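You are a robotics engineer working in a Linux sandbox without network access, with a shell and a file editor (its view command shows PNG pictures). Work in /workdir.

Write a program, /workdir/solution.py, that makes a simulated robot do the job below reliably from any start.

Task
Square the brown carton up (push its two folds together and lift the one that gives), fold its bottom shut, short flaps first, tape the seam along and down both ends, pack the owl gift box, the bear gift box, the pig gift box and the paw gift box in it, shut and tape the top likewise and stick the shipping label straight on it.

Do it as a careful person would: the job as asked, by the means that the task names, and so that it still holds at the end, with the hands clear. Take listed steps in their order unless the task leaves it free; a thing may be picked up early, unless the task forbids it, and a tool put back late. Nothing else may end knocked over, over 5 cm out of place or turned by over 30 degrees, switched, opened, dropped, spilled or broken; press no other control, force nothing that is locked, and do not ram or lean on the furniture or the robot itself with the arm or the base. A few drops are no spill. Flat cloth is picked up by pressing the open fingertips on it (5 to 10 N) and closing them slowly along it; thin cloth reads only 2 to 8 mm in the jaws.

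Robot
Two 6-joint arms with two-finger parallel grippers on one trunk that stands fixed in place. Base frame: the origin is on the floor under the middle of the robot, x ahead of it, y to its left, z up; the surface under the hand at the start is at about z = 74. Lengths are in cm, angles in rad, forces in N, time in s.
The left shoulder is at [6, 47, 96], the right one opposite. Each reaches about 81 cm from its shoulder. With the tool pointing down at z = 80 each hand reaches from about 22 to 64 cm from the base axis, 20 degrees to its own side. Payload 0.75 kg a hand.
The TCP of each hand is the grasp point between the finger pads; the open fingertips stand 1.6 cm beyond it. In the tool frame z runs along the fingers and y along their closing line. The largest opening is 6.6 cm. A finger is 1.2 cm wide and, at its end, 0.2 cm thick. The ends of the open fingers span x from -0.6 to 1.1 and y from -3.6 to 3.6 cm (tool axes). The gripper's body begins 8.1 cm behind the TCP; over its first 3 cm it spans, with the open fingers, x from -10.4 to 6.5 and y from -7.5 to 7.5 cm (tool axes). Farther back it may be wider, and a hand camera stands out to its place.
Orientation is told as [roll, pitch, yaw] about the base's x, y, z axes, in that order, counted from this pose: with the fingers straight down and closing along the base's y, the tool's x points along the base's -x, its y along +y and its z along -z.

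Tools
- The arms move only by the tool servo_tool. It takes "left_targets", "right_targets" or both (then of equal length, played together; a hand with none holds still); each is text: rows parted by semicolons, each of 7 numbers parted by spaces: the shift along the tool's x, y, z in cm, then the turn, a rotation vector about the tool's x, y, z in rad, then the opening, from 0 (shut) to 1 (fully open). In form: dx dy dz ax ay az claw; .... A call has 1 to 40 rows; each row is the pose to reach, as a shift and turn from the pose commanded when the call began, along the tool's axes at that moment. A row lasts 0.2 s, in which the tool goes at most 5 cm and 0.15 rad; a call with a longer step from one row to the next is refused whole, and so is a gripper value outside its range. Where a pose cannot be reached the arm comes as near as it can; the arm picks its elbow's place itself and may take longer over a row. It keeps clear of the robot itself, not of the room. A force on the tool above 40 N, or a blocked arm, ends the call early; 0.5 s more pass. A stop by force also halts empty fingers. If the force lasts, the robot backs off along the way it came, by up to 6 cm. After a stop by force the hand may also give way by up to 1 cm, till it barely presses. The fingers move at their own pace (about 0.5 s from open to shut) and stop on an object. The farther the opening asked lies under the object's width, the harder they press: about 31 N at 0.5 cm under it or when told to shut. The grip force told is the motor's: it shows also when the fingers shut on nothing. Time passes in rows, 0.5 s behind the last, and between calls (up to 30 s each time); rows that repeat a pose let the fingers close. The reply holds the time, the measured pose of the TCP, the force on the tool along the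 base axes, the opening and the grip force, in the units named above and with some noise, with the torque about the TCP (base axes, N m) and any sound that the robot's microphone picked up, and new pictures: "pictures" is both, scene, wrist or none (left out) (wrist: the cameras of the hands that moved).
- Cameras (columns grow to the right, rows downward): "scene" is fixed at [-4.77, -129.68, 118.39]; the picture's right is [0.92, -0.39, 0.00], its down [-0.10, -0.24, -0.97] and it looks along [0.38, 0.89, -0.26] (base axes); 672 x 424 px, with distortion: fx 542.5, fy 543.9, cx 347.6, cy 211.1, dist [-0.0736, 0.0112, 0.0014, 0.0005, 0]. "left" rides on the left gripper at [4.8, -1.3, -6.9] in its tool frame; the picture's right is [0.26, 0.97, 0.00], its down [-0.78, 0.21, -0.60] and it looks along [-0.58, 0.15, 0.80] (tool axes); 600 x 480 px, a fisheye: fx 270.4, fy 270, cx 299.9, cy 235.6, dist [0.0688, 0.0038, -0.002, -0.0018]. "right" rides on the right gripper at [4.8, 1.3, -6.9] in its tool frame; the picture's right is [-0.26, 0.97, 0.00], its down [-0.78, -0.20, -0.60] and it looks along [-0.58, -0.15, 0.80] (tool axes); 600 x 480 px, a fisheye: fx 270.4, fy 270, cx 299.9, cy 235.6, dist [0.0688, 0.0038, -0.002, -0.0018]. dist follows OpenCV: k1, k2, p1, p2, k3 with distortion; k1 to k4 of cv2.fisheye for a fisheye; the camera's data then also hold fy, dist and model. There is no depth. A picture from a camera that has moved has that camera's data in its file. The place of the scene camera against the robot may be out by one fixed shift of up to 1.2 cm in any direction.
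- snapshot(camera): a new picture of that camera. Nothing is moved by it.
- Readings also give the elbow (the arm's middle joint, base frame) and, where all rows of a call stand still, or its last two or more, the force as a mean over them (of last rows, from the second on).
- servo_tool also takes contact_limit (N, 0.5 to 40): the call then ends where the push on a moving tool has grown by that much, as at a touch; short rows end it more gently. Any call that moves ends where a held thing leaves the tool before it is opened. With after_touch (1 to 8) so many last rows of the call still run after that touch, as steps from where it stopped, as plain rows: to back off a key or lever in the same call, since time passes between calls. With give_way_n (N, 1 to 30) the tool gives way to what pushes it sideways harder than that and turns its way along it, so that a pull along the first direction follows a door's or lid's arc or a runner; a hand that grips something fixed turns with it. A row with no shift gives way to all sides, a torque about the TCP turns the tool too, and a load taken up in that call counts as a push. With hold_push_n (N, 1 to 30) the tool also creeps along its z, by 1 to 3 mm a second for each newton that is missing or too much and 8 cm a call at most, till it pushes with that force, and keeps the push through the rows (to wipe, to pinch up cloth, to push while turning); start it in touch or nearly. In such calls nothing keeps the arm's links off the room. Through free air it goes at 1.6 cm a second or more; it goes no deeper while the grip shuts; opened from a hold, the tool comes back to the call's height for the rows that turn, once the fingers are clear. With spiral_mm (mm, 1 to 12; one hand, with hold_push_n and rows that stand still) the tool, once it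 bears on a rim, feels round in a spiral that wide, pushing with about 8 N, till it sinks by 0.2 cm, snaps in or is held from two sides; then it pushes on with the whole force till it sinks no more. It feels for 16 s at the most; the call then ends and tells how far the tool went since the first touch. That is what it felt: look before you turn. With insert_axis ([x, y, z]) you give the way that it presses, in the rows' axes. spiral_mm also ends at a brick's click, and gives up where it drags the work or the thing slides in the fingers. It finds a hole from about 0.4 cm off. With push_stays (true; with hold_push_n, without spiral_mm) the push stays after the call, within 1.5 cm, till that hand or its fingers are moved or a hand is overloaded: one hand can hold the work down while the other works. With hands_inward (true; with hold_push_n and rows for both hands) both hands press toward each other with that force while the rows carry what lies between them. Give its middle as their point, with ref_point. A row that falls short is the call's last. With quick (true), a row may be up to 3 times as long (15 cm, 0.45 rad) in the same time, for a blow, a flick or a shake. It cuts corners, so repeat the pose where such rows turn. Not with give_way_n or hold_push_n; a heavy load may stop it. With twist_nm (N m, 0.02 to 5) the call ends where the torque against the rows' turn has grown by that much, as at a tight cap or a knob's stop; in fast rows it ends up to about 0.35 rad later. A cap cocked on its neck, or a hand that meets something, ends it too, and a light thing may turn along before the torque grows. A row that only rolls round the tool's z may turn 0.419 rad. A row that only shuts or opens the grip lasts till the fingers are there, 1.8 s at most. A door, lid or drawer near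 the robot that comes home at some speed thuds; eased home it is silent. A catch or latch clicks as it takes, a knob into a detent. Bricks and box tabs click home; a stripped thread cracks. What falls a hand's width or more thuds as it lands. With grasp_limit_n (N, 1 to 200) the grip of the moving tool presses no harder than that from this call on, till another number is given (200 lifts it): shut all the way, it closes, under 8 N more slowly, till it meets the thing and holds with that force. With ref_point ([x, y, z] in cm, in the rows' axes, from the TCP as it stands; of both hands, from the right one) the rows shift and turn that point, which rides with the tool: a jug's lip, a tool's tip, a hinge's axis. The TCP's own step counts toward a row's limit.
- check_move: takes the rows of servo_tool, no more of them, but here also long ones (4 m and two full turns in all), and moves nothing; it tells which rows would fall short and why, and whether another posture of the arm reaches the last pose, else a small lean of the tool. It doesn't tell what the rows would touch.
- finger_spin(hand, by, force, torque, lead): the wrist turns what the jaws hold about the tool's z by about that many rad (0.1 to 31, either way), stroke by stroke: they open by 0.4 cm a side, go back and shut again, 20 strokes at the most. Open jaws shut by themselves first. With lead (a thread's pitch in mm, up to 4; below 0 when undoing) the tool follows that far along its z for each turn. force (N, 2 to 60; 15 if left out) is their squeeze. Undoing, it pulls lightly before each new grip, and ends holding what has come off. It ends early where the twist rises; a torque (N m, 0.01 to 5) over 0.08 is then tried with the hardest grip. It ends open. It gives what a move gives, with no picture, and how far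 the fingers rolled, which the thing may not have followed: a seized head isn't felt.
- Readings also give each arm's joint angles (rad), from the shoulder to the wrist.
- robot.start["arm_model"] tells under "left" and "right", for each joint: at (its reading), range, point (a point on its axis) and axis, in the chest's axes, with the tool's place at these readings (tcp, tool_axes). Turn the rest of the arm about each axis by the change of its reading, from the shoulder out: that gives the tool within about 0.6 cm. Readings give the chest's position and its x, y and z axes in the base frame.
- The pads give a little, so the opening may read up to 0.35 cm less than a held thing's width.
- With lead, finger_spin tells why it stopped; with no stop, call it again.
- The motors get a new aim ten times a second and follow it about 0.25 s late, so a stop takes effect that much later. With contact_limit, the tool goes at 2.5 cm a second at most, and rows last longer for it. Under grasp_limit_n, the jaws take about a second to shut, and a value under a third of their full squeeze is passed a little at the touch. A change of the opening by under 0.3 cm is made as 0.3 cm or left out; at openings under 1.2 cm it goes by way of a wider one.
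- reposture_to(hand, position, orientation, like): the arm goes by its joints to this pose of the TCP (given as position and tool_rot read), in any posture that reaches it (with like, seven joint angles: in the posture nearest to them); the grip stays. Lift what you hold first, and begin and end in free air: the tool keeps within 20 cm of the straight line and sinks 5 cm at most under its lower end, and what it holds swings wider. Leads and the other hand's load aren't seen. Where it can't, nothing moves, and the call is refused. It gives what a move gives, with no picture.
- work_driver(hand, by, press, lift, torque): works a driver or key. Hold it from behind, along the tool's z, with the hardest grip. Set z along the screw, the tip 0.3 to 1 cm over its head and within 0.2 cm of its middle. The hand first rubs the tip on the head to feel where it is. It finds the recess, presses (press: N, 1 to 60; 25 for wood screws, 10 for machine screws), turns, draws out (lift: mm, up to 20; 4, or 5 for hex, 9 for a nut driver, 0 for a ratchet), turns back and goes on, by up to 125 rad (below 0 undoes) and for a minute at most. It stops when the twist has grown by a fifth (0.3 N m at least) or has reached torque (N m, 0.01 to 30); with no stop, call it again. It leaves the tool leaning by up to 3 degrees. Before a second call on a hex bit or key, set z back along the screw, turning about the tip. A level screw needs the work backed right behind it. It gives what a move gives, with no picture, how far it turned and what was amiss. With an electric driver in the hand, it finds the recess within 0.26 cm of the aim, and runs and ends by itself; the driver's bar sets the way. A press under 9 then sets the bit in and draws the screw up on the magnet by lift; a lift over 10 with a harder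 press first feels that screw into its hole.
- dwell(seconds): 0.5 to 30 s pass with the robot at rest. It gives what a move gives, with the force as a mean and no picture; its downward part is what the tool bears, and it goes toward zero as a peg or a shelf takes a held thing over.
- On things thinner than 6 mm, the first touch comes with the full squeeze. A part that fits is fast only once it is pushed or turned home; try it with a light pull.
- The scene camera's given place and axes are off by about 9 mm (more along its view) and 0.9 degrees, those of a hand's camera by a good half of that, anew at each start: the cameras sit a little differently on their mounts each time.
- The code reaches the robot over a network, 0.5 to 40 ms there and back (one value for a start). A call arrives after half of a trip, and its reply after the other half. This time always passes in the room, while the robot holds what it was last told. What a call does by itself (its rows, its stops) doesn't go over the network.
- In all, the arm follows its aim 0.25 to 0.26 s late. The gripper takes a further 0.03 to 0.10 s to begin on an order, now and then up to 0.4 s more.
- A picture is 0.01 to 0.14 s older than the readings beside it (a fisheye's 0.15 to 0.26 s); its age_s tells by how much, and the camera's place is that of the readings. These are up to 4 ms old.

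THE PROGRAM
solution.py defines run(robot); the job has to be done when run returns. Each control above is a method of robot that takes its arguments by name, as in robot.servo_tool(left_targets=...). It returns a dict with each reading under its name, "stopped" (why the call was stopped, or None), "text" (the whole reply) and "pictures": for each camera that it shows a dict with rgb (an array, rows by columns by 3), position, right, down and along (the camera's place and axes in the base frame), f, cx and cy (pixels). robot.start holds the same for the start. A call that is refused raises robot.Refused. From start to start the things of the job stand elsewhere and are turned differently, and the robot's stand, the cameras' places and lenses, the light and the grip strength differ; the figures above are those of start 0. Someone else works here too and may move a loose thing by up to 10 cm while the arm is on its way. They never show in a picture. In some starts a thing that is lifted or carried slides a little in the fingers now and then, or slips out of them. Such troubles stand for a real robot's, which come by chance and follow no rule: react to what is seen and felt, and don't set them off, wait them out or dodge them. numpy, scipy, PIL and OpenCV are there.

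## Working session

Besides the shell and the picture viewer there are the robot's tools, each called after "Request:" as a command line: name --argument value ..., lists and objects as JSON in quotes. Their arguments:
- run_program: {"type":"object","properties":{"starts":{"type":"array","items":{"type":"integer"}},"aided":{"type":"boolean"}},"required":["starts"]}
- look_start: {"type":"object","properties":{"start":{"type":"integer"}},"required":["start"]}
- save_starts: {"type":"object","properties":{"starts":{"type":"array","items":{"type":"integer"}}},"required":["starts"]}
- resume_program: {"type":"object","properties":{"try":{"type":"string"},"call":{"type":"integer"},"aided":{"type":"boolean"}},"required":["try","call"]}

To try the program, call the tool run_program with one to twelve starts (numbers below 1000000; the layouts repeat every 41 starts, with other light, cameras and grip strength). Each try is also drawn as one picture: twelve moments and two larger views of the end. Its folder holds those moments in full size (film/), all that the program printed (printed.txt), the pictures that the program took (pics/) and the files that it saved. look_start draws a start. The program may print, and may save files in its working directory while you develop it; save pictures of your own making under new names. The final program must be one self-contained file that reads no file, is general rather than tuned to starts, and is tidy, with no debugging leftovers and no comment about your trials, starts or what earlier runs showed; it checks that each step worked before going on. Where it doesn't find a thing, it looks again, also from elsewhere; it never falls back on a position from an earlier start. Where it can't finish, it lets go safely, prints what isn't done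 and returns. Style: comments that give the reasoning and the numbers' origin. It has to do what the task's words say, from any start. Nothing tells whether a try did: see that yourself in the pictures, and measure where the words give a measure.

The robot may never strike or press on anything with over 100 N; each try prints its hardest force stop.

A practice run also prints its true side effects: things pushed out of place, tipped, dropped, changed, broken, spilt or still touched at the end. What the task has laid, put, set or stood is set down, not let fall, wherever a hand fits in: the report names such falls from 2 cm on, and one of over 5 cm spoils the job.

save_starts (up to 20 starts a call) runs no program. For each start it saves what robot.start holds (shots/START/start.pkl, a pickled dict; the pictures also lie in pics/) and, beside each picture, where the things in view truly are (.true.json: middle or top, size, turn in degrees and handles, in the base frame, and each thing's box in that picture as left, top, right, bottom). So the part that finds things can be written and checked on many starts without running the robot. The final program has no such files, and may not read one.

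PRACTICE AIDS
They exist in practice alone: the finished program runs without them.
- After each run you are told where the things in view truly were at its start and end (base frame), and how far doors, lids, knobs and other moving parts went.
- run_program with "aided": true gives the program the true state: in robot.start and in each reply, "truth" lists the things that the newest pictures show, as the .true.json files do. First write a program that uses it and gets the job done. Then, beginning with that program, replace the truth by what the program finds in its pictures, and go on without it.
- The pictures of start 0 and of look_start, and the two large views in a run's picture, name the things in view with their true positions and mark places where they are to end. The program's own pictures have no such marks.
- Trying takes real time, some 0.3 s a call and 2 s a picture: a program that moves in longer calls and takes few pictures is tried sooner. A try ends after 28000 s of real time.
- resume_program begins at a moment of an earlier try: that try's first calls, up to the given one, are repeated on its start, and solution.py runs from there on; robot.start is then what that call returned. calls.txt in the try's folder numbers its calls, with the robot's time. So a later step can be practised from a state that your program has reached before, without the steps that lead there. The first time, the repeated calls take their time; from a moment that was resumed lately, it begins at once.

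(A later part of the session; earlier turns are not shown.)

Request:
resume_program --try "121_start208" --call 388 --aided true

```text
start 208: the program ran to its end; ended at 967 s after 81 calls; force stops 0; side effects: none; picture: runs/126_start208/film.png
truly, at the start (base frame, cm): brown carton middle [40.9, -13.5, 74.2], turned -101.0 degrees; owl gift box middle [32.9, 21.6, 76.1], turned -75.0 degrees; brown carton inside top [36.6, -12.7, 82.3], turned -101.0 degrees; bear gift box middle [44.7, 23.4, 75.6], turned -155.0 degrees; pig gift box middle [41.6, 9.2, 75.7], turned 67.0 degrees; paw gift box middle [30.1, 8.1, 75.4], turned -163.0 degrees; shipping label middle [60.6, 5.4, 81.5], turned -90.0 degrees; brown carton left bottom flap middle [32.9, -8.9, 74.8], turned to 0.0 degrees (shut 90.0, open 0.0); brown carton front bottom flap middle [32.0, -11.8, 74.2], turned to 0.0 degrees (shut 90.0, open 0.0); brown carton left wall middle [41.5, -10.6, 74.8], turned to 2.0 degrees (shut 90.0, open 0.0); brown carton back bottom flap middle [29.0, -27.5, 75.1], turned to 0.0 degrees (shut 90.0, open 0.0); brown carton back wall middle [37.9, -29.2, 75.1], turned to 178.0 degrees (shut 90.0, open 0.0); brown carton left top flap middle [50.1, -12.2, 74.8], turned to 0.0 degrees (shut 90.0, open 0.0); brown carton front top flap middle [49.9, -15.3, 74.2], turned to 0.0 degrees (shut 90.0, open 0.0); brown carton back top flap middle [46.9, -31.0, 75.1], turned to 0.0 degrees (shut 90.0, open 0.0)
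truly, at the end (base frame, cm): brown carton middle [41.4, -3.0, 87.1], turned 143.0 degrees; owl gift box middle [41.4, 36.3, 76.1], turned -80.0 degrees; brown carton inside top [36.6, -9.6, 91.6], turned 143.0 degrees; bear gift box middle [53.3, 18.3, 75.6], turned 81.0 degrees; pig gift box middle [55.1, 30.3, 75.7], turned 51.0 degrees; paw gift box middle [53.5, 42.2, 75.4], turned 140.0 degrees; shipping label middle [60.6, 5.4, 81.5], turned -90.0 degrees; brown carton back bottom flap middle [33.6, -12.5, 92.2], turned to 90.3 degrees (shut 90.0, open 0.0); brown carton back wall middle [31.2, -15.7, 87.1], turned to 92.4 degrees (shut 90.0, open 0.0); little owl middle [31.5, 51.0, 75.9], turned -90.0 degrees; brown carton right bottom flap middle [30.5, -5.3, 91.8], turned to 90.9 degrees (shut 90.0, open 0.0); brown carton front bottom flap middle [39.0, -6.3, 92.2], turned to 90.3 degrees (shut 90.0, open 0.0); picket fence middle [39.5, 52.5, 75.9], turned -90.0 degrees; brown carton back top flap middle [31.2, -15.6, 78.0], turned to 1.8 degrees (shut 90.0, open 0.0); picket fence middle [47.0, 51.0, 75.9], turned -90.0 degrees; brown carton right wall middle [27.3, -2.7, 87.1], turned to 87.6 degrees (shut 90.0, open 0.0)
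truly, parts that move: brown carton left bottom flap turns from 90 (shut) to 0 (open) degrees: 0 at the start, 0 to 92.2 on the way, 91 at the end; brown carton front bottom flap turns from 90 (shut) to 0 (open) degrees: 0 at the start, 0 to 90.4 on the way, 90.3 at the end; brown carton left wall turns from 90 (shut) to 0 (open) degrees: 2 at the start, 2 to 89.9 on the way, 87.6 at the end; brown carton back bottom flap turns from 90 (shut) to 0 (open) degrees: 0 at the start, 0 to 90.4 on the way, 90.3 at the end; brown carton back wall turns from 90 (shut) to 0 (open) degrees: 178 at the start, 90.1 to 178 on the way, 92.4 at the end; brown carton left top flap turns from 90 (shut) to 0 (open) degrees: 0 at the start, 0 to 0 on the way, 0 at the end; brown carton front top flap turns from 90 (shut) to 0 (open) degrees: 0 at the start, -0.8 to 4.5 on the way, -0.8 at the end; brown carton back top flap turns from 90 (shut) to 0 (open) degrees: 0 at the start, -5.2 to 1.8 on the way, 1.8 at the end
Could not tape the bottom: there is no room for the hands at the gun
Could not tape the bottom: there is no room for the hands at the gun
Could not tape the bottom: there is no room for the hands at the gun
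Could not tape the bottom: there is no room for the hands at the gun
Could not tape the bottom: there is no room for the hands at the gun
Could not tape the bottom: there is no room for the hands at the gun
Not done: tape the bottom
```

```bash
cd /workdir && grep -v "heard rip$" $(ls -d runs/* | tail -1)/out.txt
```

```text
  864 == 7 tape the bottom
  872 #0 see carton rs 0.89 err [ 0.3 -0.   0.2 -0.2] [ 1 -1 -1  1 -2] true [ 31.4   1.3  92.1 157.7] [-2 91 91 90 90]
  879   press right [0.  0.  0.1]
  889 #1 see carton rs 0.92 err [ 0.2 -0.1  0.1 -0.2] [ 0 -1 -1  0  0] true [ 36.3  -9.4  92.1 143.5] [-2 91 91 90 90]
  894 #2 BAD gun rs 0.11 err [-25.7 -15.8  -0.  -66.9]
  897 #3 BAD gun rs 0.12 err [-25.7 -15.8  -0.  -66.9]
  900 #4 see gun rs 0.72 err [-0.2 -0.3 -0.  -0.6]
  904 #5 see gun rs 1.25 err [-0.1 -0.2 -0.   0.6]
  904 TROUBLE there is no room for the hands at the gun < tape:2499 take_gun:2464 approach:2173 approach:2866
  909 == 7 tape the bottom
  912 #6 see gun rs 1.25 err [-0.  -0.2 -0.   0.4]
  914 #7 see gun rs 1.25 err [-0.  -0.2 -0.   0.7]
  914 TROUBLE there is no room for the hands at the gun < tape:2499 take_gun:2464 approach:2173 approach:2866
  920 == 7 tape the bottom
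  923 #8 see gun rs 1.24 err [-0.1 -0.2 -0.   0.4]
  925 #9 see gun rs 1.25 err [-0.  -0.2  0.   0.7]
  925 TROUBLE there is no room for the hands at the gun < tape:2499 take_gun:2464 approach:2173 approach:2866
  931 == 7 tape the bottom
  934 #10 see gun rs 1.20 err [-0.  -0.2  0.   0.5]
  936 #11 see gun rs 1.24 err [-0.  -0.2  0.   0.7]
  936 TROUBLE there is no room for the hands at the gun < tape:2499 take_gun:2464 approach:2173 approach:2866
  942 == 7 tape the bottom
  944 #12 see gun rs 1.25 err [-0.  -0.1  0.   0.5]
  947 #13 see gun rs 1.25 err [-0.1 -0.1  0.   0.7]
  947 TROUBLE there is no room for the hands at the gun < tape:2499 take_gun:2464 approach:2173 approach:2866
  952 == 7 tape the bottom
  955 #14 see gun rs 1.21 err [-0.  -0.2  0.   0.4]
  958 #15 see gun rs 1.25 err [-0.  -0.2  0.   0.7]
  958 TROUBLE there is no room for the hands at the gun < tape:2499 take_gun:2464 approach:2173 approach:2866
  967 real 305 s, 49 calls, 33 pictures
```

```bash
cd /workdir && wc -l p/*.py && cat p/80_job.py
```

```text
   147 p/10_geometry.py
   119 p/20_arm.py
   384 p/30_things.py
   269 p/40_rig.py
   139 p/50_view.py
   116 p/55_fit.py
   337 p/60_eyes.py
   605 p/70_plans.py
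   588 p/80_job.py
  2704 total


# ==== The job =====================================================================================

GIFT_SQUEEZE = 10  # holds a gift box, and doesn't dent it
DRAG = -9 * Z  # more than the joints' friction can take away
PAT = -6 * Z  # sticks the label, and hardly bends the flap under it
HOLD_DOWN = -18 * Z  # flattens both long flaps, and keeps the carton from sliding under the gun
FLAP_LOOK = LEFT, 38, 60  # from this far and at this slope, both long flaps are wholly in view


# What a hand holds, how wide the fingers stand on it, and how it is put down safely.
Held = namedtuple('Held', 'name thing width put_down')


class Job:
    def __init__(self, robot):
        self.scene = Scene()
        self.things, self.rig = self.scene.things, Rig(robot, self.scene)
        self.eyes = Eyes(self.rig)
        self.folding = self.taping = self.packing = self.packer = self.needed = self.gun_home = None
        self.higher = 0.06  # the fingertips come to rest that much too low
        self.complaints = ''  # what has gone wrong so far
        self.unsure = ()  # flaps that may stand anyhow if the step breaks off
        self.held, self.troubles = {}, (Trouble, robot.Refused)

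    @property
    def carton(self):
        return self.things['carton']

    @carton.setter
    def carton(self, carton):
        self.things['carton'] = carton

    def reach(self, name, plans, *claws, alone=True):
        """Takes the hands to the starts of their plans and looks again from there, since a thing
        may be moved while they are on their way. Returns the plans, put right by that look, or
        none if it was."""
        before, sides = self.things[name].pose, [plan.side for plan in plans]
        if least_room(plans) < -1.5:
            if alone:  # it may have been seen wrongly
                self.eyes.find(name, sides[0])
            raise Trouble(f'there is no room for the hands at the {name}')
        self.rig.rest(*(side for side in SIDES if alone and side not in sides))
        for plan, claw in sorted(zip(plans, claws), key=lambda pair: self.rig.rests(pair[0].side)):
            self.rig.travel(plan.side, plan.path[0], claw)
        if not self.eyes.glance(name, *sides, 'scene'):
            self.eyes.find(name, sides[0])
        elif near(before, self.things[name].pose, 1.5, 6):
            return [plan._replace(path=self.things[name].pose @ inv(before) @ plan.path) for plan in plans]
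        return []

    def approach(self, name, planner, *claws, alone=True):
        """Plans and reaches until the thing is found where it was planned for."""
        for _ in range(3):
            plans = planner(self.things[name])
            if plans := self.reach(name, [plans] if isinstance(plans, Plan) else plans, *claws, alone=alone):
                return plans
        raise Trouble(f'the {name} is not where it seemed to be')

    def carry(self, side, name, put_down):
        hand, thing = self.rig.hands[side], self.things.pop(name)
        hand.hold(thing, inv(thing.pose) @ hand.now)
        self.held[side] = Held(name, thing, hand.width, partial(put_down, side))

    def see_load(self, side, *cameras):
        name, thing, width, _ = self.held[side]
        grip = self.eyes.grip_on(side, name, thing, side, *cameras)
        expect(self.rig.hands[side].width > width / 2, f'the {name} has slipped out')
        return grip

    def release(self, side, claw, thing=None):
        hand, held = self.rig.hands[side], self.held.pop(side)
        self.things[held.name] = thing or held.thing.but(pose=hand.now @ inv(hand.load.grip))
        hand.load = Load()
        self.rig.grip(side, claw)

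    def lower(self, side):
        """Sets the load down on the table under the hand."""
        hand = self.rig.hands[side]
        bulk = moved(hand.now, hand.load.bulk)
        self.rig.move({side: [at(z=TABLE - (bulk[:, 2] - 0.6 * bulk[:, 3]).min()) @ hand.now]}, 5)
        self.release(side, 0.6)
        self.rig.back_off(side)

    # ---- Making room

    def lay_out(self):
        """Chooses where each step is done as if the gift boxes weren't there."""
        self.eyes.survey()
        clear = self.scene.without(*GIFT_SIZES)
        self.taping, plans = choose_taping_spot(clear)
        self.folding, folding = choose_folding_spot(clear, self.taping)
        squaring, opening = choose_squaring_spot(clear, self.carton, self.folding)
        for self.packer in SIDES:  # the left hand is nearer to the boxes, the right one to the carton
            self.packing, packing = choose_packing_spot(clear, self.taping, self.packer)
            if least_room(packing[:len(GIFT_SIZES)]) > 0.3:
                break
        cartons = (self.taping, self.folding, self.packing.but(pose=self.packing.pose @ at(2)), self.packing,
                   Flat(squaring.pose @ at(0, 7)))
        bulk = np.vstack([plan.swept.reshape(-1, 5) for plan in plans + folding + opening + packing]
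                         + [moved(carton.pose, carton.bulk) for carton in cartons])
        self.needed = bulk[bulk[:, 2] - bulk[:, 3] < TABLE + 7]

    def in_the_way(self, name):
        gift = self.things[name]
        later = self.scene.without(carton=self.packing)
        return (gap_between(moved(gift.pose, gift.bulk), self.needed) < 2
                or plan_take_gift(later, name, self.packer).cost > 1.5)

    def make_room(self):
        """A box that the packing hand can't take is first passed to it by the other one."""
        ways = list(itertools.product(SLOTS, SIDES))
        while ways := [way for way in ways if self.in_the_way(way[0])]:
            name, side = min(ways, key=lambda way: (
                plan_take_gift(self.scene, *way).cost + 3 * (way[1] != self.packer)))
            self.take_gift(name, side)
            self.park_gift(side)
            ways = [way for way in ways if way not in ((name, side), (name, OTHER[self.packer]))]

    def take_gift(self, name, side, carton=None):
        rig, hand = self.rig, self.rig.hands[side]
        plan, = self.approach(name, lambda _: plan_take_gift(self.scene, name, side, carton), 1.0)
        before = self.things[name].pose
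        rig.glide({side: plan.path[1:2]})
        expect(self.eyes.glance(name, side) and near(before, self.things[name].pose, 1.5, 10),
               f'the {name} box is not under the hand')
        goal = self.things[name].pose @ inv(before) @ plan.path[2]
        rig.move({side: [goal @ at(z=-4), goal]}, 4, contact_limit=12)
        expect(hand.miss[2] < self.things[name].half[2] - 0.5, f'a finger met the {name} box')
        expect(4.3 < rig.grip(side, 0, GIFT_SQUEEZE) < 5.9, f'the {name} box is not in the fingers')
        self.carry(side, name, self.park_gift)
        rig.move({side: plan_lift(self.scene, hand).path})

    def park_gift(self, side):
        rig, gift = self.rig, self.held[side].thing
        scene = self.scene.without(later=self.packing) if side == self.packer else self.scene
        plan = plan_park_gift(scene, gift, side, rig.hands[side].load.grip, self.needed, self.packer)
        spot = plan.path[-1] @ inv(rig.hands[side].load.grip)
        rig.travel(side, plan.path[0])
        grip = self.see_load(side)
        rig.move({side: at(z=vec(2, -0.2)) @ spot @ grip}, 5)
        self.release(side, 1.0, gift.but(pose=spot))
        rig.glide({side: [spot @ grip @ at(z=-8)]})

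    # ---- Squaring up

    def drag(self, chooser):
        """The carton doesn't follow exactly, so its goal is chosen anew after each stroke."""
        rig, claw = self.rig, float(isinstance(self.carton, Carton))

        def stroke(side, path, *_):
            sunk = rig.press(side, path[1], DRAG) @ inv(path[1])
            way = place(path[-2]) - place(path[1])
            pull = DRAG + 0.4 * norm(DRAG) * way / max(norm(way), 4)  # against the table's friction
            return side, [*(Push(sunk @ pose, pull) for pose in path[1:-1]), Push(sunk @ path[-2], DRAG), *path[-2:]]

        for _ in range(6):
            strokes = plan_drag(self.scene, self.carton, chooser())
            if not strokes:
                return
            if plans := self.reach('carton', strokes[0], claw, claw):
                rig.move(dict(itertools.starmap(stroke, plans)), 5)
                self.carton = self.carton.but(pose=plans[0].path[-1] @ inv(plans[0].path[0]) @ self.carton.pose)
                self.eyes.find('carton', RIGHT, 30, 80)

    def touch_table(self, side, pose):
        """How much higher than thought the fingertips meet the table, starting from this pose."""
        self.rig.glide({side: [at(z=1.5) @ pose]}, 5)
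        expect(self.rig.move({side: [at(z=-2.5) @ pose]}, 2, contact_limit=5), 'the table is not felt')
        return self.rig.hands[side].now[2, 3] - pose[2, 3]

    def raise_walls(self):
        """The left fingertips stand on the table as a stop. The right ones push the other fold
        toward them and lift it, then lead it round, pressing toward its crease to stay on it.

        The push opens the carton only if it meets the fold within about 0.15 cm of its middle. The
        way in which a try fails tells whether the next must be higher, lower or gentler. A fold that
        has risen already can't be met so exactly, and is caught between half open fingers.
        """
        rig, fork = self.rig, isinstance(self.carton, Carton)
        left, right = self.approach('carton', lambda carton: plan_square(self.scene, *flattened(carton)),
                                    0, 0.45 * fork)
        flat, risen = flattened(self.carton)
        turn, hardest = flat.pose[:3, :3], hardest_squeeze(flat) - 1.5 * self.complaints.count('blocked')
        stop = at(z=self.touch_table(LEFT, left.path[1])) @ left.path[2]
        raised_by = at(*turn @ (0, 2, 0.5)) if fork else at(z=self.touch_table(RIGHT, right.path[1]) + self.higher)
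        beside, fold = raised_by @ right.path[2:4]
        for _ in range(2):  # each time trims the hand to the height
            rig.glide({RIGHT: [at(z=1) @ beside, beside, blend(beside, fold, 0.4)]}, 4)
        rig.move({LEFT: [stop, Push(stop, -8 * Z)], RIGHT: [fold]}, 3)

        def spoke(angle):
            return turn @ (0, cos(angle), -sin(angle))

        def pushes(angle, less=0):
            squeeze = np.interp(angle, (10, 30, 80, 110, OVERBEND), (hardest, 9, 7, 7, 3)) - less
            diagonal = WIDTH * spoke(angle) + LENGTH * spoke(0)
            force = squeeze * diagonal / norm(diagonal) + np.interp(angle, (10, 80), (0, 8)) * spoke(angle)
            return (Push(stop, -0.5 * squeeze * spoke(0) - 8 * Z),
                    Push(at(*2 * WIDTH * (spoke(risen) - spoke(angle))) @ fold, force))

        def squeeze_along(angles, less=0, stay=0):
            """Tells how far apart the folds are then."""
            angles = np.maximum(angles, risen)
            rig.move(dict(zip(SIDES, zip(*(pushes(angle, less) for angle in angles)))), 3, stay)
            if rig.right.miss @ spoke(angles[-1]) > 1.8:
                self.higher -= 0.15
                raise Trouble('the fingertips slipped over the fold')
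            return apart(rig.left.now, rig.right.now)[0]

        # At 30 degrees the folds are 1.3 cm nearer to each other, unless the carton only tilts.
        shut = squeeze_along((risen, 5), stay=8) - 0.6
        if squeeze_along((14, 22, 30)) > shut and not fork:
            self.higher += 0.15
            squeeze_along((22, 14, 7, risen), 3)
            raise Trouble('the carton does not open')
        squeeze_along(range(40, 81, 10))
        self.carton = raised(Flat(flat.pose @ at(0, 1)), 90)
        rig.move({LEFT: [stop, *left.path[3:]]})
        rig.move({RIGHT: [pushes(angle)[1] for angle in np.linspace(90, OVERBEND, 5)]}, 4)
        rig.wait(15)
        rig.move({RIGHT: [Push(pose, force * share) for share, (_, (pose, force)) in
                          zip((0.6, 0.4, 0.3, 0.2, 0), map(pushes, (125, 115, 105, 95, 85)))]}, 3)
        rig.glide({RIGHT: [at(*turn @ (0, -4, 4)) @ rig.right.aim]})

    def see_walls(self):
        """How far the short walls have risen."""
        flat, _ = flattened(self.carton)
        shapes = [flat, *(raised(flat, angle) for angle in (20, 40, 60, 80))]
        flat, risen = flattened(self.eyes.find('carton', RIGHT, 30, 60, shapes))
        if risen < 10:
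            self.carton = flat
        return risen

    def square_up(self):
        for enough in (83, 83, 78, 78):  # folding the flaps draws the last few degrees straight
            if self.see_walls() > enough:
                return
            if isinstance(self.carton, Flat):
                self.drag(lambda: choose_squaring_spot(self.scene, self.carton, self.folding)[0])
            self.raise_walls()
        raise Trouble('the carton does not stay square')

    def stand_up(self):
        rig, goal = self.rig, self.carton.put_at(self.packing if self.carton.floored else self.folding)
        if self.carton.upright:
            return
        plan, = self.approach('carton', lambda tube: plan_stand(self.scene, tube, goal), 0.9)
        rig.move({RIGHT: plan.path[1:2]}, 5)
        self.pinch(RIGHT)
        rig.move({RIGHT: plan.path[2:-1]})
        self.release(RIGHT, 0.6, goal)
        rig.glide({RIGHT: plan.path[-1:]})

    def pinch(self, side):
        if not 0.1 < self.rig.grip(side, 0) < 0.7:
            self.rig.grip(side, 0.6)
            raise Trouble('the flap is not in the fingers')
        self.carry(side, 'carton', self.lower)

    # ---- Folding

    def slide(self, side, goal, leaving=None):
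        """`leaving` is the way out for the other hand, if that is still at the carton."""
        rig, beside = self.rig, self.rig.hands[OTHER[side]].bulk() if leaving else NOTHING
        plan, = self.approach('carton', lambda carton: plan_slide(self.scene, carton, goal, side, beside),
                              0.6, alone=not leaving)
        rig.move({side: plan.path[1:2]}, 6)
        self.pinch(side)
        if leaving:
            rig.glide(leaving)
        rig.move({side: plan.path[2:-1]}, 6)
        self.release(side, 0.6)
        rig.glide({side: plan.path[-1:]})

    def lead_to(self, goal, within=1.5):
        for _ in range(4):
            carton = self.eyes.find('carton', LEFT)
            goal = carton.put_at(goal)
            if near(carton.pose, goal.pose, within, 3.3 * within):
                return
            self.slide(RIGHT, goal)
        raise Trouble('the carton does not get to its place')

    def bend(self, pair, angle, seconds, rest):
        """Holds a pair of flaps at an angle until their creases have set, to come to `rest`. A flap
        takes about 4 N."""
        plans = self.approach('carton', lambda carton: plan_bend(self.scene, carton, pair, angle), 0, 0)
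        ways = {}
        for plan in plans:
            steps = np.diff(place(plan.path), axis=0)
            pushes = np.clip(1.35 * np.arange(-1, len(steps) - 1), 0, 4) / np.maximum(norm(steps), 0.1)
            ways[plan.side] = list(map(Push, plan.path[1:], steps * pushes[:, None]))
        self.unsure = pair
        self.rig.move(ways, 5)
        expect(all(norm(hand.miss) < 2 for hand in self.rig.hands.values()), 'a flap is jammed')
        self.rig.wait(seconds)
        self.rig.glide({plan.side: plan.path[::-1] for plan in plans})
        self.carton = self.carton.with_flaps(pair, rest)
        self.eyes.find('carton', *FLAP_LOOK)
        self.unsure = ()
        return self.carton.flaps[list(pair)].mean()

    def splay(self, pair, rest):
        if self.carton.flaps[list(pair)].max() > rest / 2:
            self.bend(pair, SPLAY[rest], 10, rest)

    def fold_short(self):
        """The long flaps jam on short ones that stand more than about 6 degrees open, so these are
        overbent, for which the long ones must make way. Without a floor the carton would shear under
        the first, level part of that push, which is therefore done while they still keep it square."""
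        self.lead_to(self.folding)
        if not self.carton.floored and self.carton.flaps[list(SHORT)].min() < 30:
            self.bend(SHORT, 90, 5, 58)
        self.splay(LONG, EASED)
        for more in (0, 6, 12):
            if self.bend(SHORT, SHORT_FOLD + more, 25, 90) > 85:
                return
        raise Trouble('the short flaps spring open')

    def fold_long(self):
        self.lead_to(self.taping)
        expect(self.bend(LONG, LONG_FOLD, 20, 53) > 42, 'the long flaps spring open')

    # ---- Taping

    def right_gun(self):
        """A gun that has slipped out may lie anyhow."""
        rig = self.rig
        for _ in range(6):
            gun = self.eyes.find('gun', RIGHT, 32, 70, self.things['gun'].fallen())
            if gun.upright and plan_take_gun(self.scene, gun).room > 0:
                return
            plan, = self.approach('gun', lambda gun: plan_right_gun(self.scene, gun, self.gun_home), 0.9)
            rig.move({RIGHT: plan.path[1:2]}, 6)
            if rig.grip(RIGHT, 0) > 1.4:
                rig.move({RIGHT: plan.path[2:-1]}, 6)
            rig.grip(RIGHT, 1.0)
            self.things['gun'] = Gun(rig.right.now @ inv(plan.path[1]) @ self.things['gun'].pose).fallen()[0]
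            rig.glide({RIGHT: [rig.right.aim @ inv(plan.path[-2]) @ plan.path[-1]]})

    def take_gun(self):
        rig = self.rig
        if self.gun_home:
            self.right_gun()
        expect(self.eyes.find('gun', RIGHT, 24, 80).upright, 'the gun does not lie on its proper side')
        plan, = self.approach('gun', partial(plan_take_gun, self.scene), 0.8)
        rig.move({RIGHT: plan.path[1:]}, 6)
        expect(1.4 < rig.grip(RIGHT, 0) < 2.6, 'the handle is not in the fingers')
        self.gun_home = self.gun_home or self.things['gun']
        self.carry(RIGHT, 'gun', partial(self.put_gun_back, inv(self.things['gun'].pose) @ rig.right.now))
        rig.move({RIGHT: [at(z=8) @ rig.right.aim]})

    def put_gun_back(self, first_grip, side):
        rig, hand = self.rig, self.rig.hands[side]
        rig.travel(side, plan_put_gun(self.gun_home, first_grip, hand.load.grip)[1][0])
        spot, path = plan_put_gun(self.gun_home, first_grip, self.see_load(side, 'scene'))
        rig.travel(side, path[0])
        rig.move({side: path[1:]}, 6)
        self.release(side, 0.8, Gun(spot))
        self.gun_home = None
        rig.glide({side: [at(z=13) @ hand.aim]})

    def return_gun(self):
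        if self.gun_home and RIGHT not in self.held:
            self.take_gun()
        if self.gun_home:
            self.held[RIGHT].put_down()

    def taping_spot(self):
        """Where the carton stands, if the gun still gets round it there."""
        spot = self.carton.put_at(self.taping)
        fine = near(self.carton.pose, spot.pose, 3, 10) or least_room(taping_plans(self.scene, self.carton)) > 0
        return self.carton if fine else spot

    def tape(self):
        rig, folded = self.rig, self.carton.flaps[list(LONG)].min()
        if folded > 80:  # part of a tape holds them
            self.drag(self.taping_spot)
        elif folded < 30 or self.taping_spot() is not self.carton:
            self.fold_long()
        self.take_gun()
        holds = plan_hold(self.scene, self.carton)
        rig.travel(LEFT, holds[0].path[0], 1.0)
        expect(self.eyes.glance('carton', LEFT, 'scene'), 'the carton is not seen')
        expect(self.taping_spot() is self.carton, 'the carton has been moved')
        holds = plan_hold(self.scene, self.carton)
        rig.move({LEFT: holds[0].path[:1]})
        rig.press(LEFT, holds[0].path[1], HOLD_DOWN, 1.2)
        self.carton, self.unsure = self.carton.with_flaps(range(4), 90), LONG
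        self.eyes.glance('carton', LEFT, 'scene')
        frame = self.carton.pose @ at(0, (0, 0.6, -0.6)[self.complaints.count('not stuck') % 3])
        rig.travel(RIGHT, frame @ gun_at(*TAPE_START[0, :3]) @ self.see_load(RIGHT, 'scene'))
        grip = self.see_load(RIGHT, 'scene')

        def roll(keys, speed=3):
            """The left hand pushes back, so that the carton doesn't slide."""
            along = np.outer(keys[:, 3], frame[:3, 0])
            rig.move({LEFT: [Push(rig.left.aim, HOLD_DOWN - 0.6 * force) for force in along],
                      RIGHT: list(map(Push, frame @ gun_at(*keys.T[:3]) @ grip, along + keys[:, 4:] * Z))}, speed)

        roll(TAPE_START, 4)
        roll(TAPE_UP[:2], 1)  # slowly, until the tape has taken hold
        roll(TAPE_UP[2:-1])
        expect(rig.right.miss[2] > -1.3, 'the roller has not got onto the top')
        # The gun has swivelled under the push, and tape sticks only within 1.5 cm of the seam.
        frame = frame @ at(0, -np.clip(self.eyes.roller_aside(Gun(rig.right.now @ inv(grip))), -1, 1))
        roll(TAPE_UP[-1:])
        rig.move({LEFT: [rig.left.aim, at(z=5) @ rig.left.aim]})
        rig.left.claw = 0
        rig.move({LEFT: holds[1].path[:1]})
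        rig.press(LEFT, holds[1].path[1], HOLD_DOWN)
        roll(TAPE_ON)
        rig.heard = ''
        for key in TAPE_CUT:
            if 'snap' not in rig.heard:
                roll(key[None], 4)
        roll(TAPE_OFF, 8)
        rig.glide({LEFT: [rig.left.aim, holds[1].path[0]]})
        rig.rest(LEFT)
        self.unsure = ()
        self.attempt('put the gun back', self.return_gun)
        stuck = (self.eyes.sees_tape(RIGHT, -1) + self.eyes.sees_tape(LEFT, 1)) / 2
        self.unsure = () if stuck > 0.6 else LONG
        expect(stuck == 1, 'the tape has not stuck all along')

    # ---- Turning over and packing

    def turn_over(self):
        """A long flap that the carton stands on locks the short ones if it leans in by only 2
        degrees. So the left hand sways the carton on them while the right finger creeps in."""
        rig = self.rig
        if self.carton.floored:  # it slipped out on the way
            return self.stand_up()
        left, right = self.approach('carton', lambda carton: [
            plan_steady(self.scene, carton), plan_turn_over(self.scene, carton, self.packing)], 0, 0.45)
        along, across = self.carton.pose[:3, :2].T
        pinned = rig.press(LEFT, left.path[1], -12 * Z)
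        rig.glide({RIGHT: right.path[1:2]})
        rig.move({LEFT: [Push(at(*y * across) @ pinned, -12 * Z) for y in (0, *(-0.6, 0.6) * 6, 0)],
                  RIGHT: [*blend(*right.path[1:3], np.linspace(0.15, 0.7, 13)), Push(right.path[2], 5 * along)]}, 1.3)
        self.pinch(RIGHT)
        rig.move({RIGHT: right.path[2:3], LEFT: [pinned, left.path[0]]})
        rig.rest(LEFT)
        rig.move({RIGHT: right.path[3:-2]})
        self.release(RIGHT, 0.45, self.packing.with_flaps(SHORT + LONG, 0))
        # The inner finger is wedged between two flaps by now, and would take the carton along.
        self.slide(LEFT, self.packing, leaving={RIGHT: right.path[-2:]})

    def open_top(self):
        self.lead_to(self.packing)
        for pair in (LONG, SHORT):
            self.splay(pair, SPLAYED[pair[0]])

    def pack(self, name):
        rig, side, hand = self.rig, self.packer, self.rig.hands[self.packer]
        self.lead_to(self.packing, 3)
        self.take_gift(name, side, self.carton)
        for _ in range(2):
            rig.travel(side, plan_pack(self.scene, self.carton, name, side, hand.load.grip).path[0])
            self.see_load(side)
            # The box hides much of the carton, so this look only tells whether that was moved.
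            before = self.carton
            if self.eyes.glance('carton', side, 'scene') and near(before.pose, self.carton.pose, 1.2, 5):
                self.carton = before
        plan = plan_pack(self.scene, self.carton, name, side, hand.load.grip)
        expect(plan.room > -0.5, f'the hand does not get into the carton with the {name} box')
        rig.move({side: [*plan.path[:-1], at(z=-0.2) @ plan.path[-1]]}, 5)
        goal = self.carton.pose @ at(*slot(name)) @ rz(plan.choice.turn)
        self.release(side, min((hand.width + 1) / JAW, 1), self.held[side].thing.but(pose=goal))
        rig.glide({side: plan.path[-2::-1]}, 6)
        if not self.eyes.glance(name, side):
            self.eyes.find(name, side, 24, 85)
        expect(apart(self.things[name].pose, goal)[0] < 1.5, f'the {name} box is not in its place')
        del self.things[name]

    # ---- The label

    def take_label(self):
        """It is too thin to be felt in the fingers, so a look at the feeder has to tell."""
        rig = self.rig
        self.eyes.find('feeder', LEFT, 20)
        self.drag(lambda: choose_labelling_spot(self.scene, self.carton)[0])
        plan, = self.approach('feeder', partial(plan_take_label, self.scene), 0.5)
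        rig.glide({LEFT: plan.path[1:2]}, 6)
        rig.move({LEFT: plan.path[2:3]}, 3)
        rig.grip(LEFT, 0)
        rig.move({LEFT: plan.path[3:]}, 4)
        expect(not self.eyes.sees_paint('feeder', LEFT), 'the label has stayed on the feeder')
        rig.left.hold(Label, label_grip(plan.choice))

    def lay_label(self):
        """The right fingertips pin the label down, since its glue clings to the left ones."""
        rig, eyes = self.rig, self.eyes
        plan = plan_lay_label(self.scene, self.carton, rig.left.load.grip)
        rig.travel(LEFT, plan.path[0])
        eyes.aim(RIGHT, Label(rig.left.now @ inv(rig.left.load.grip)).middle, 24, 70)
        grip = eyes.grip_on(LEFT, 'label', Label(None), RIGHT)
        eyes.glance('carton', RIGHT, 'scene')
        plan = plan_lay_label(self.scene, self.carton, grip)
        label = Label(label_spot(self.carton, plan.choice))
        rig.travel(LEFT, plan.path[0])
        rig.move({LEFT: plan.path[1:2]}, 3)
        pin = plan_pat(self.scene, label, [(0, 0)], plan.swept[1])
        rig.travel(RIGHT, pin.path[0], 0)
        rig.press(RIGHT, pin.path[1], PAT)
        self.things['label'], rig.left.load = label, Load()
        rig.grip(LEFT, 0.2)
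        rig.glide({LEFT: plan.path[2:]}, 4)
        rig.glide({RIGHT: [rig.right.aim, pin.path[0]]})

    def pat_label(self):
        rig, spots = self.rig, lattice((-4.2, 0, 4.2), (-2.4, 2.4))
        plan, = self.approach('label', lambda label: plan_pat(self.scene, label, spots), 0)
        sunk = rig.press(RIGHT, plan.path[1], PAT) @ inv(plan.path[1])
        pats = [key for spot in sunk @ plan.path[1:]
                for key in (at(z=1.5) @ spot, spot, Push(spot, PAT), spot, at(z=1.5) @ spot)]
        rig.glide({RIGHT: [*pats[3:], at(z=6) @ pats[-1]]}, 5)
        self.eyes.find('label', RIGHT, 24, 80)
        self.eyes.glance('carton', RIGHT, 'scene')
        lies = inv(self.carton.pose) @ self.things['label'].pose
        corners = np.abs(apply(lies, Label.outline[:, 0]))[:, :2]
        expect(abs(wrap(yaw(lies), 180)) < 8 and (corners < (LENGTH + BOARD, WIDTH + BOARD)).all(),
               'the label does not lie straight on the top')

    # ---- All of it

    def steps(self):
        def closing(end):
            return [(f'fold the short {end} flaps', self.fold_short),
                    (f'fold the long {end} flaps', self.fold_long), (f'tape the {end}', self.tape)]

        return [('find the things and lay the work out', self.lay_out),
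                ('make room', self.make_room), ('square the carton up', self.square_up),
                ('stand it up', self.stand_up), *closing('bottom'), ('turn it over', self.turn_over),
                ('open its top', self.open_top),
                *((f'pack the {name} gift box', partial(self.pack, name)) for name in SLOTS),
                *closing('top'), ('take the label', self.take_label),
                ('lay the label on', self.lay_label), ('press the label down', self.pat_label),
                ('put the gun back', self.return_gun)]

    def let_go(self):
        """Takes the hands out of a step that went wrong, puts down what they hold, and looks at
        what the step may have left in disorder."""
        rig, fallen = self.rig, {}
        rig.wait(1.5)
        for side in (RIGHT, LEFT):
            held, hand = self.held.get(side), rig.hands[side]
            if held and hand.width < held.width / 2:
                shapes = held.thing.but(pose=hand.now @ inv(hand.load.grip)).fallen()
                fallen[held.name] = side, 34, 75, shapes[1:]
                self.release(side, 1.0, shapes[0])
            if side not in self.held or held.name != 'carton':
                with suppress(*self.troubles):
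                    rig.back_off(side)
        for held in list(self.held.values()):
            held.put_down()
        for name, search in fallen.items():
            self.eyes.find(name, *search)
        if self.unsure:
            self.eyes.find('carton', *FLAP_LOOK, [self.carton.with_flaps(self.unsure, angles)
                                                  for angles in lattice(*[(-20, 20, 55)] * 2)])
        self.unsure = ()

    def attempt(self, title, step):
        for _ in range(6):
            try:
                step()
                return True
            except self.troubles as trouble:
                print(f'Could not {title}: {trouble}')
                self.complaints += str(trouble)
            with suppress(*self.troubles):
                self.let_go()
            if self.held:
                break
        return False


def run(robot):
    job = Job(robot)
    steps = job.steps()
    while steps and job.attempt(*steps[0]):
        del steps[0]
    if not job.held:
        job.attempt('take the hands away', partial(job.rig.rest, *SIDES))
    print('Not done: ' + '; '.join(title for title, _ in steps) if steps else 'Done.')
```

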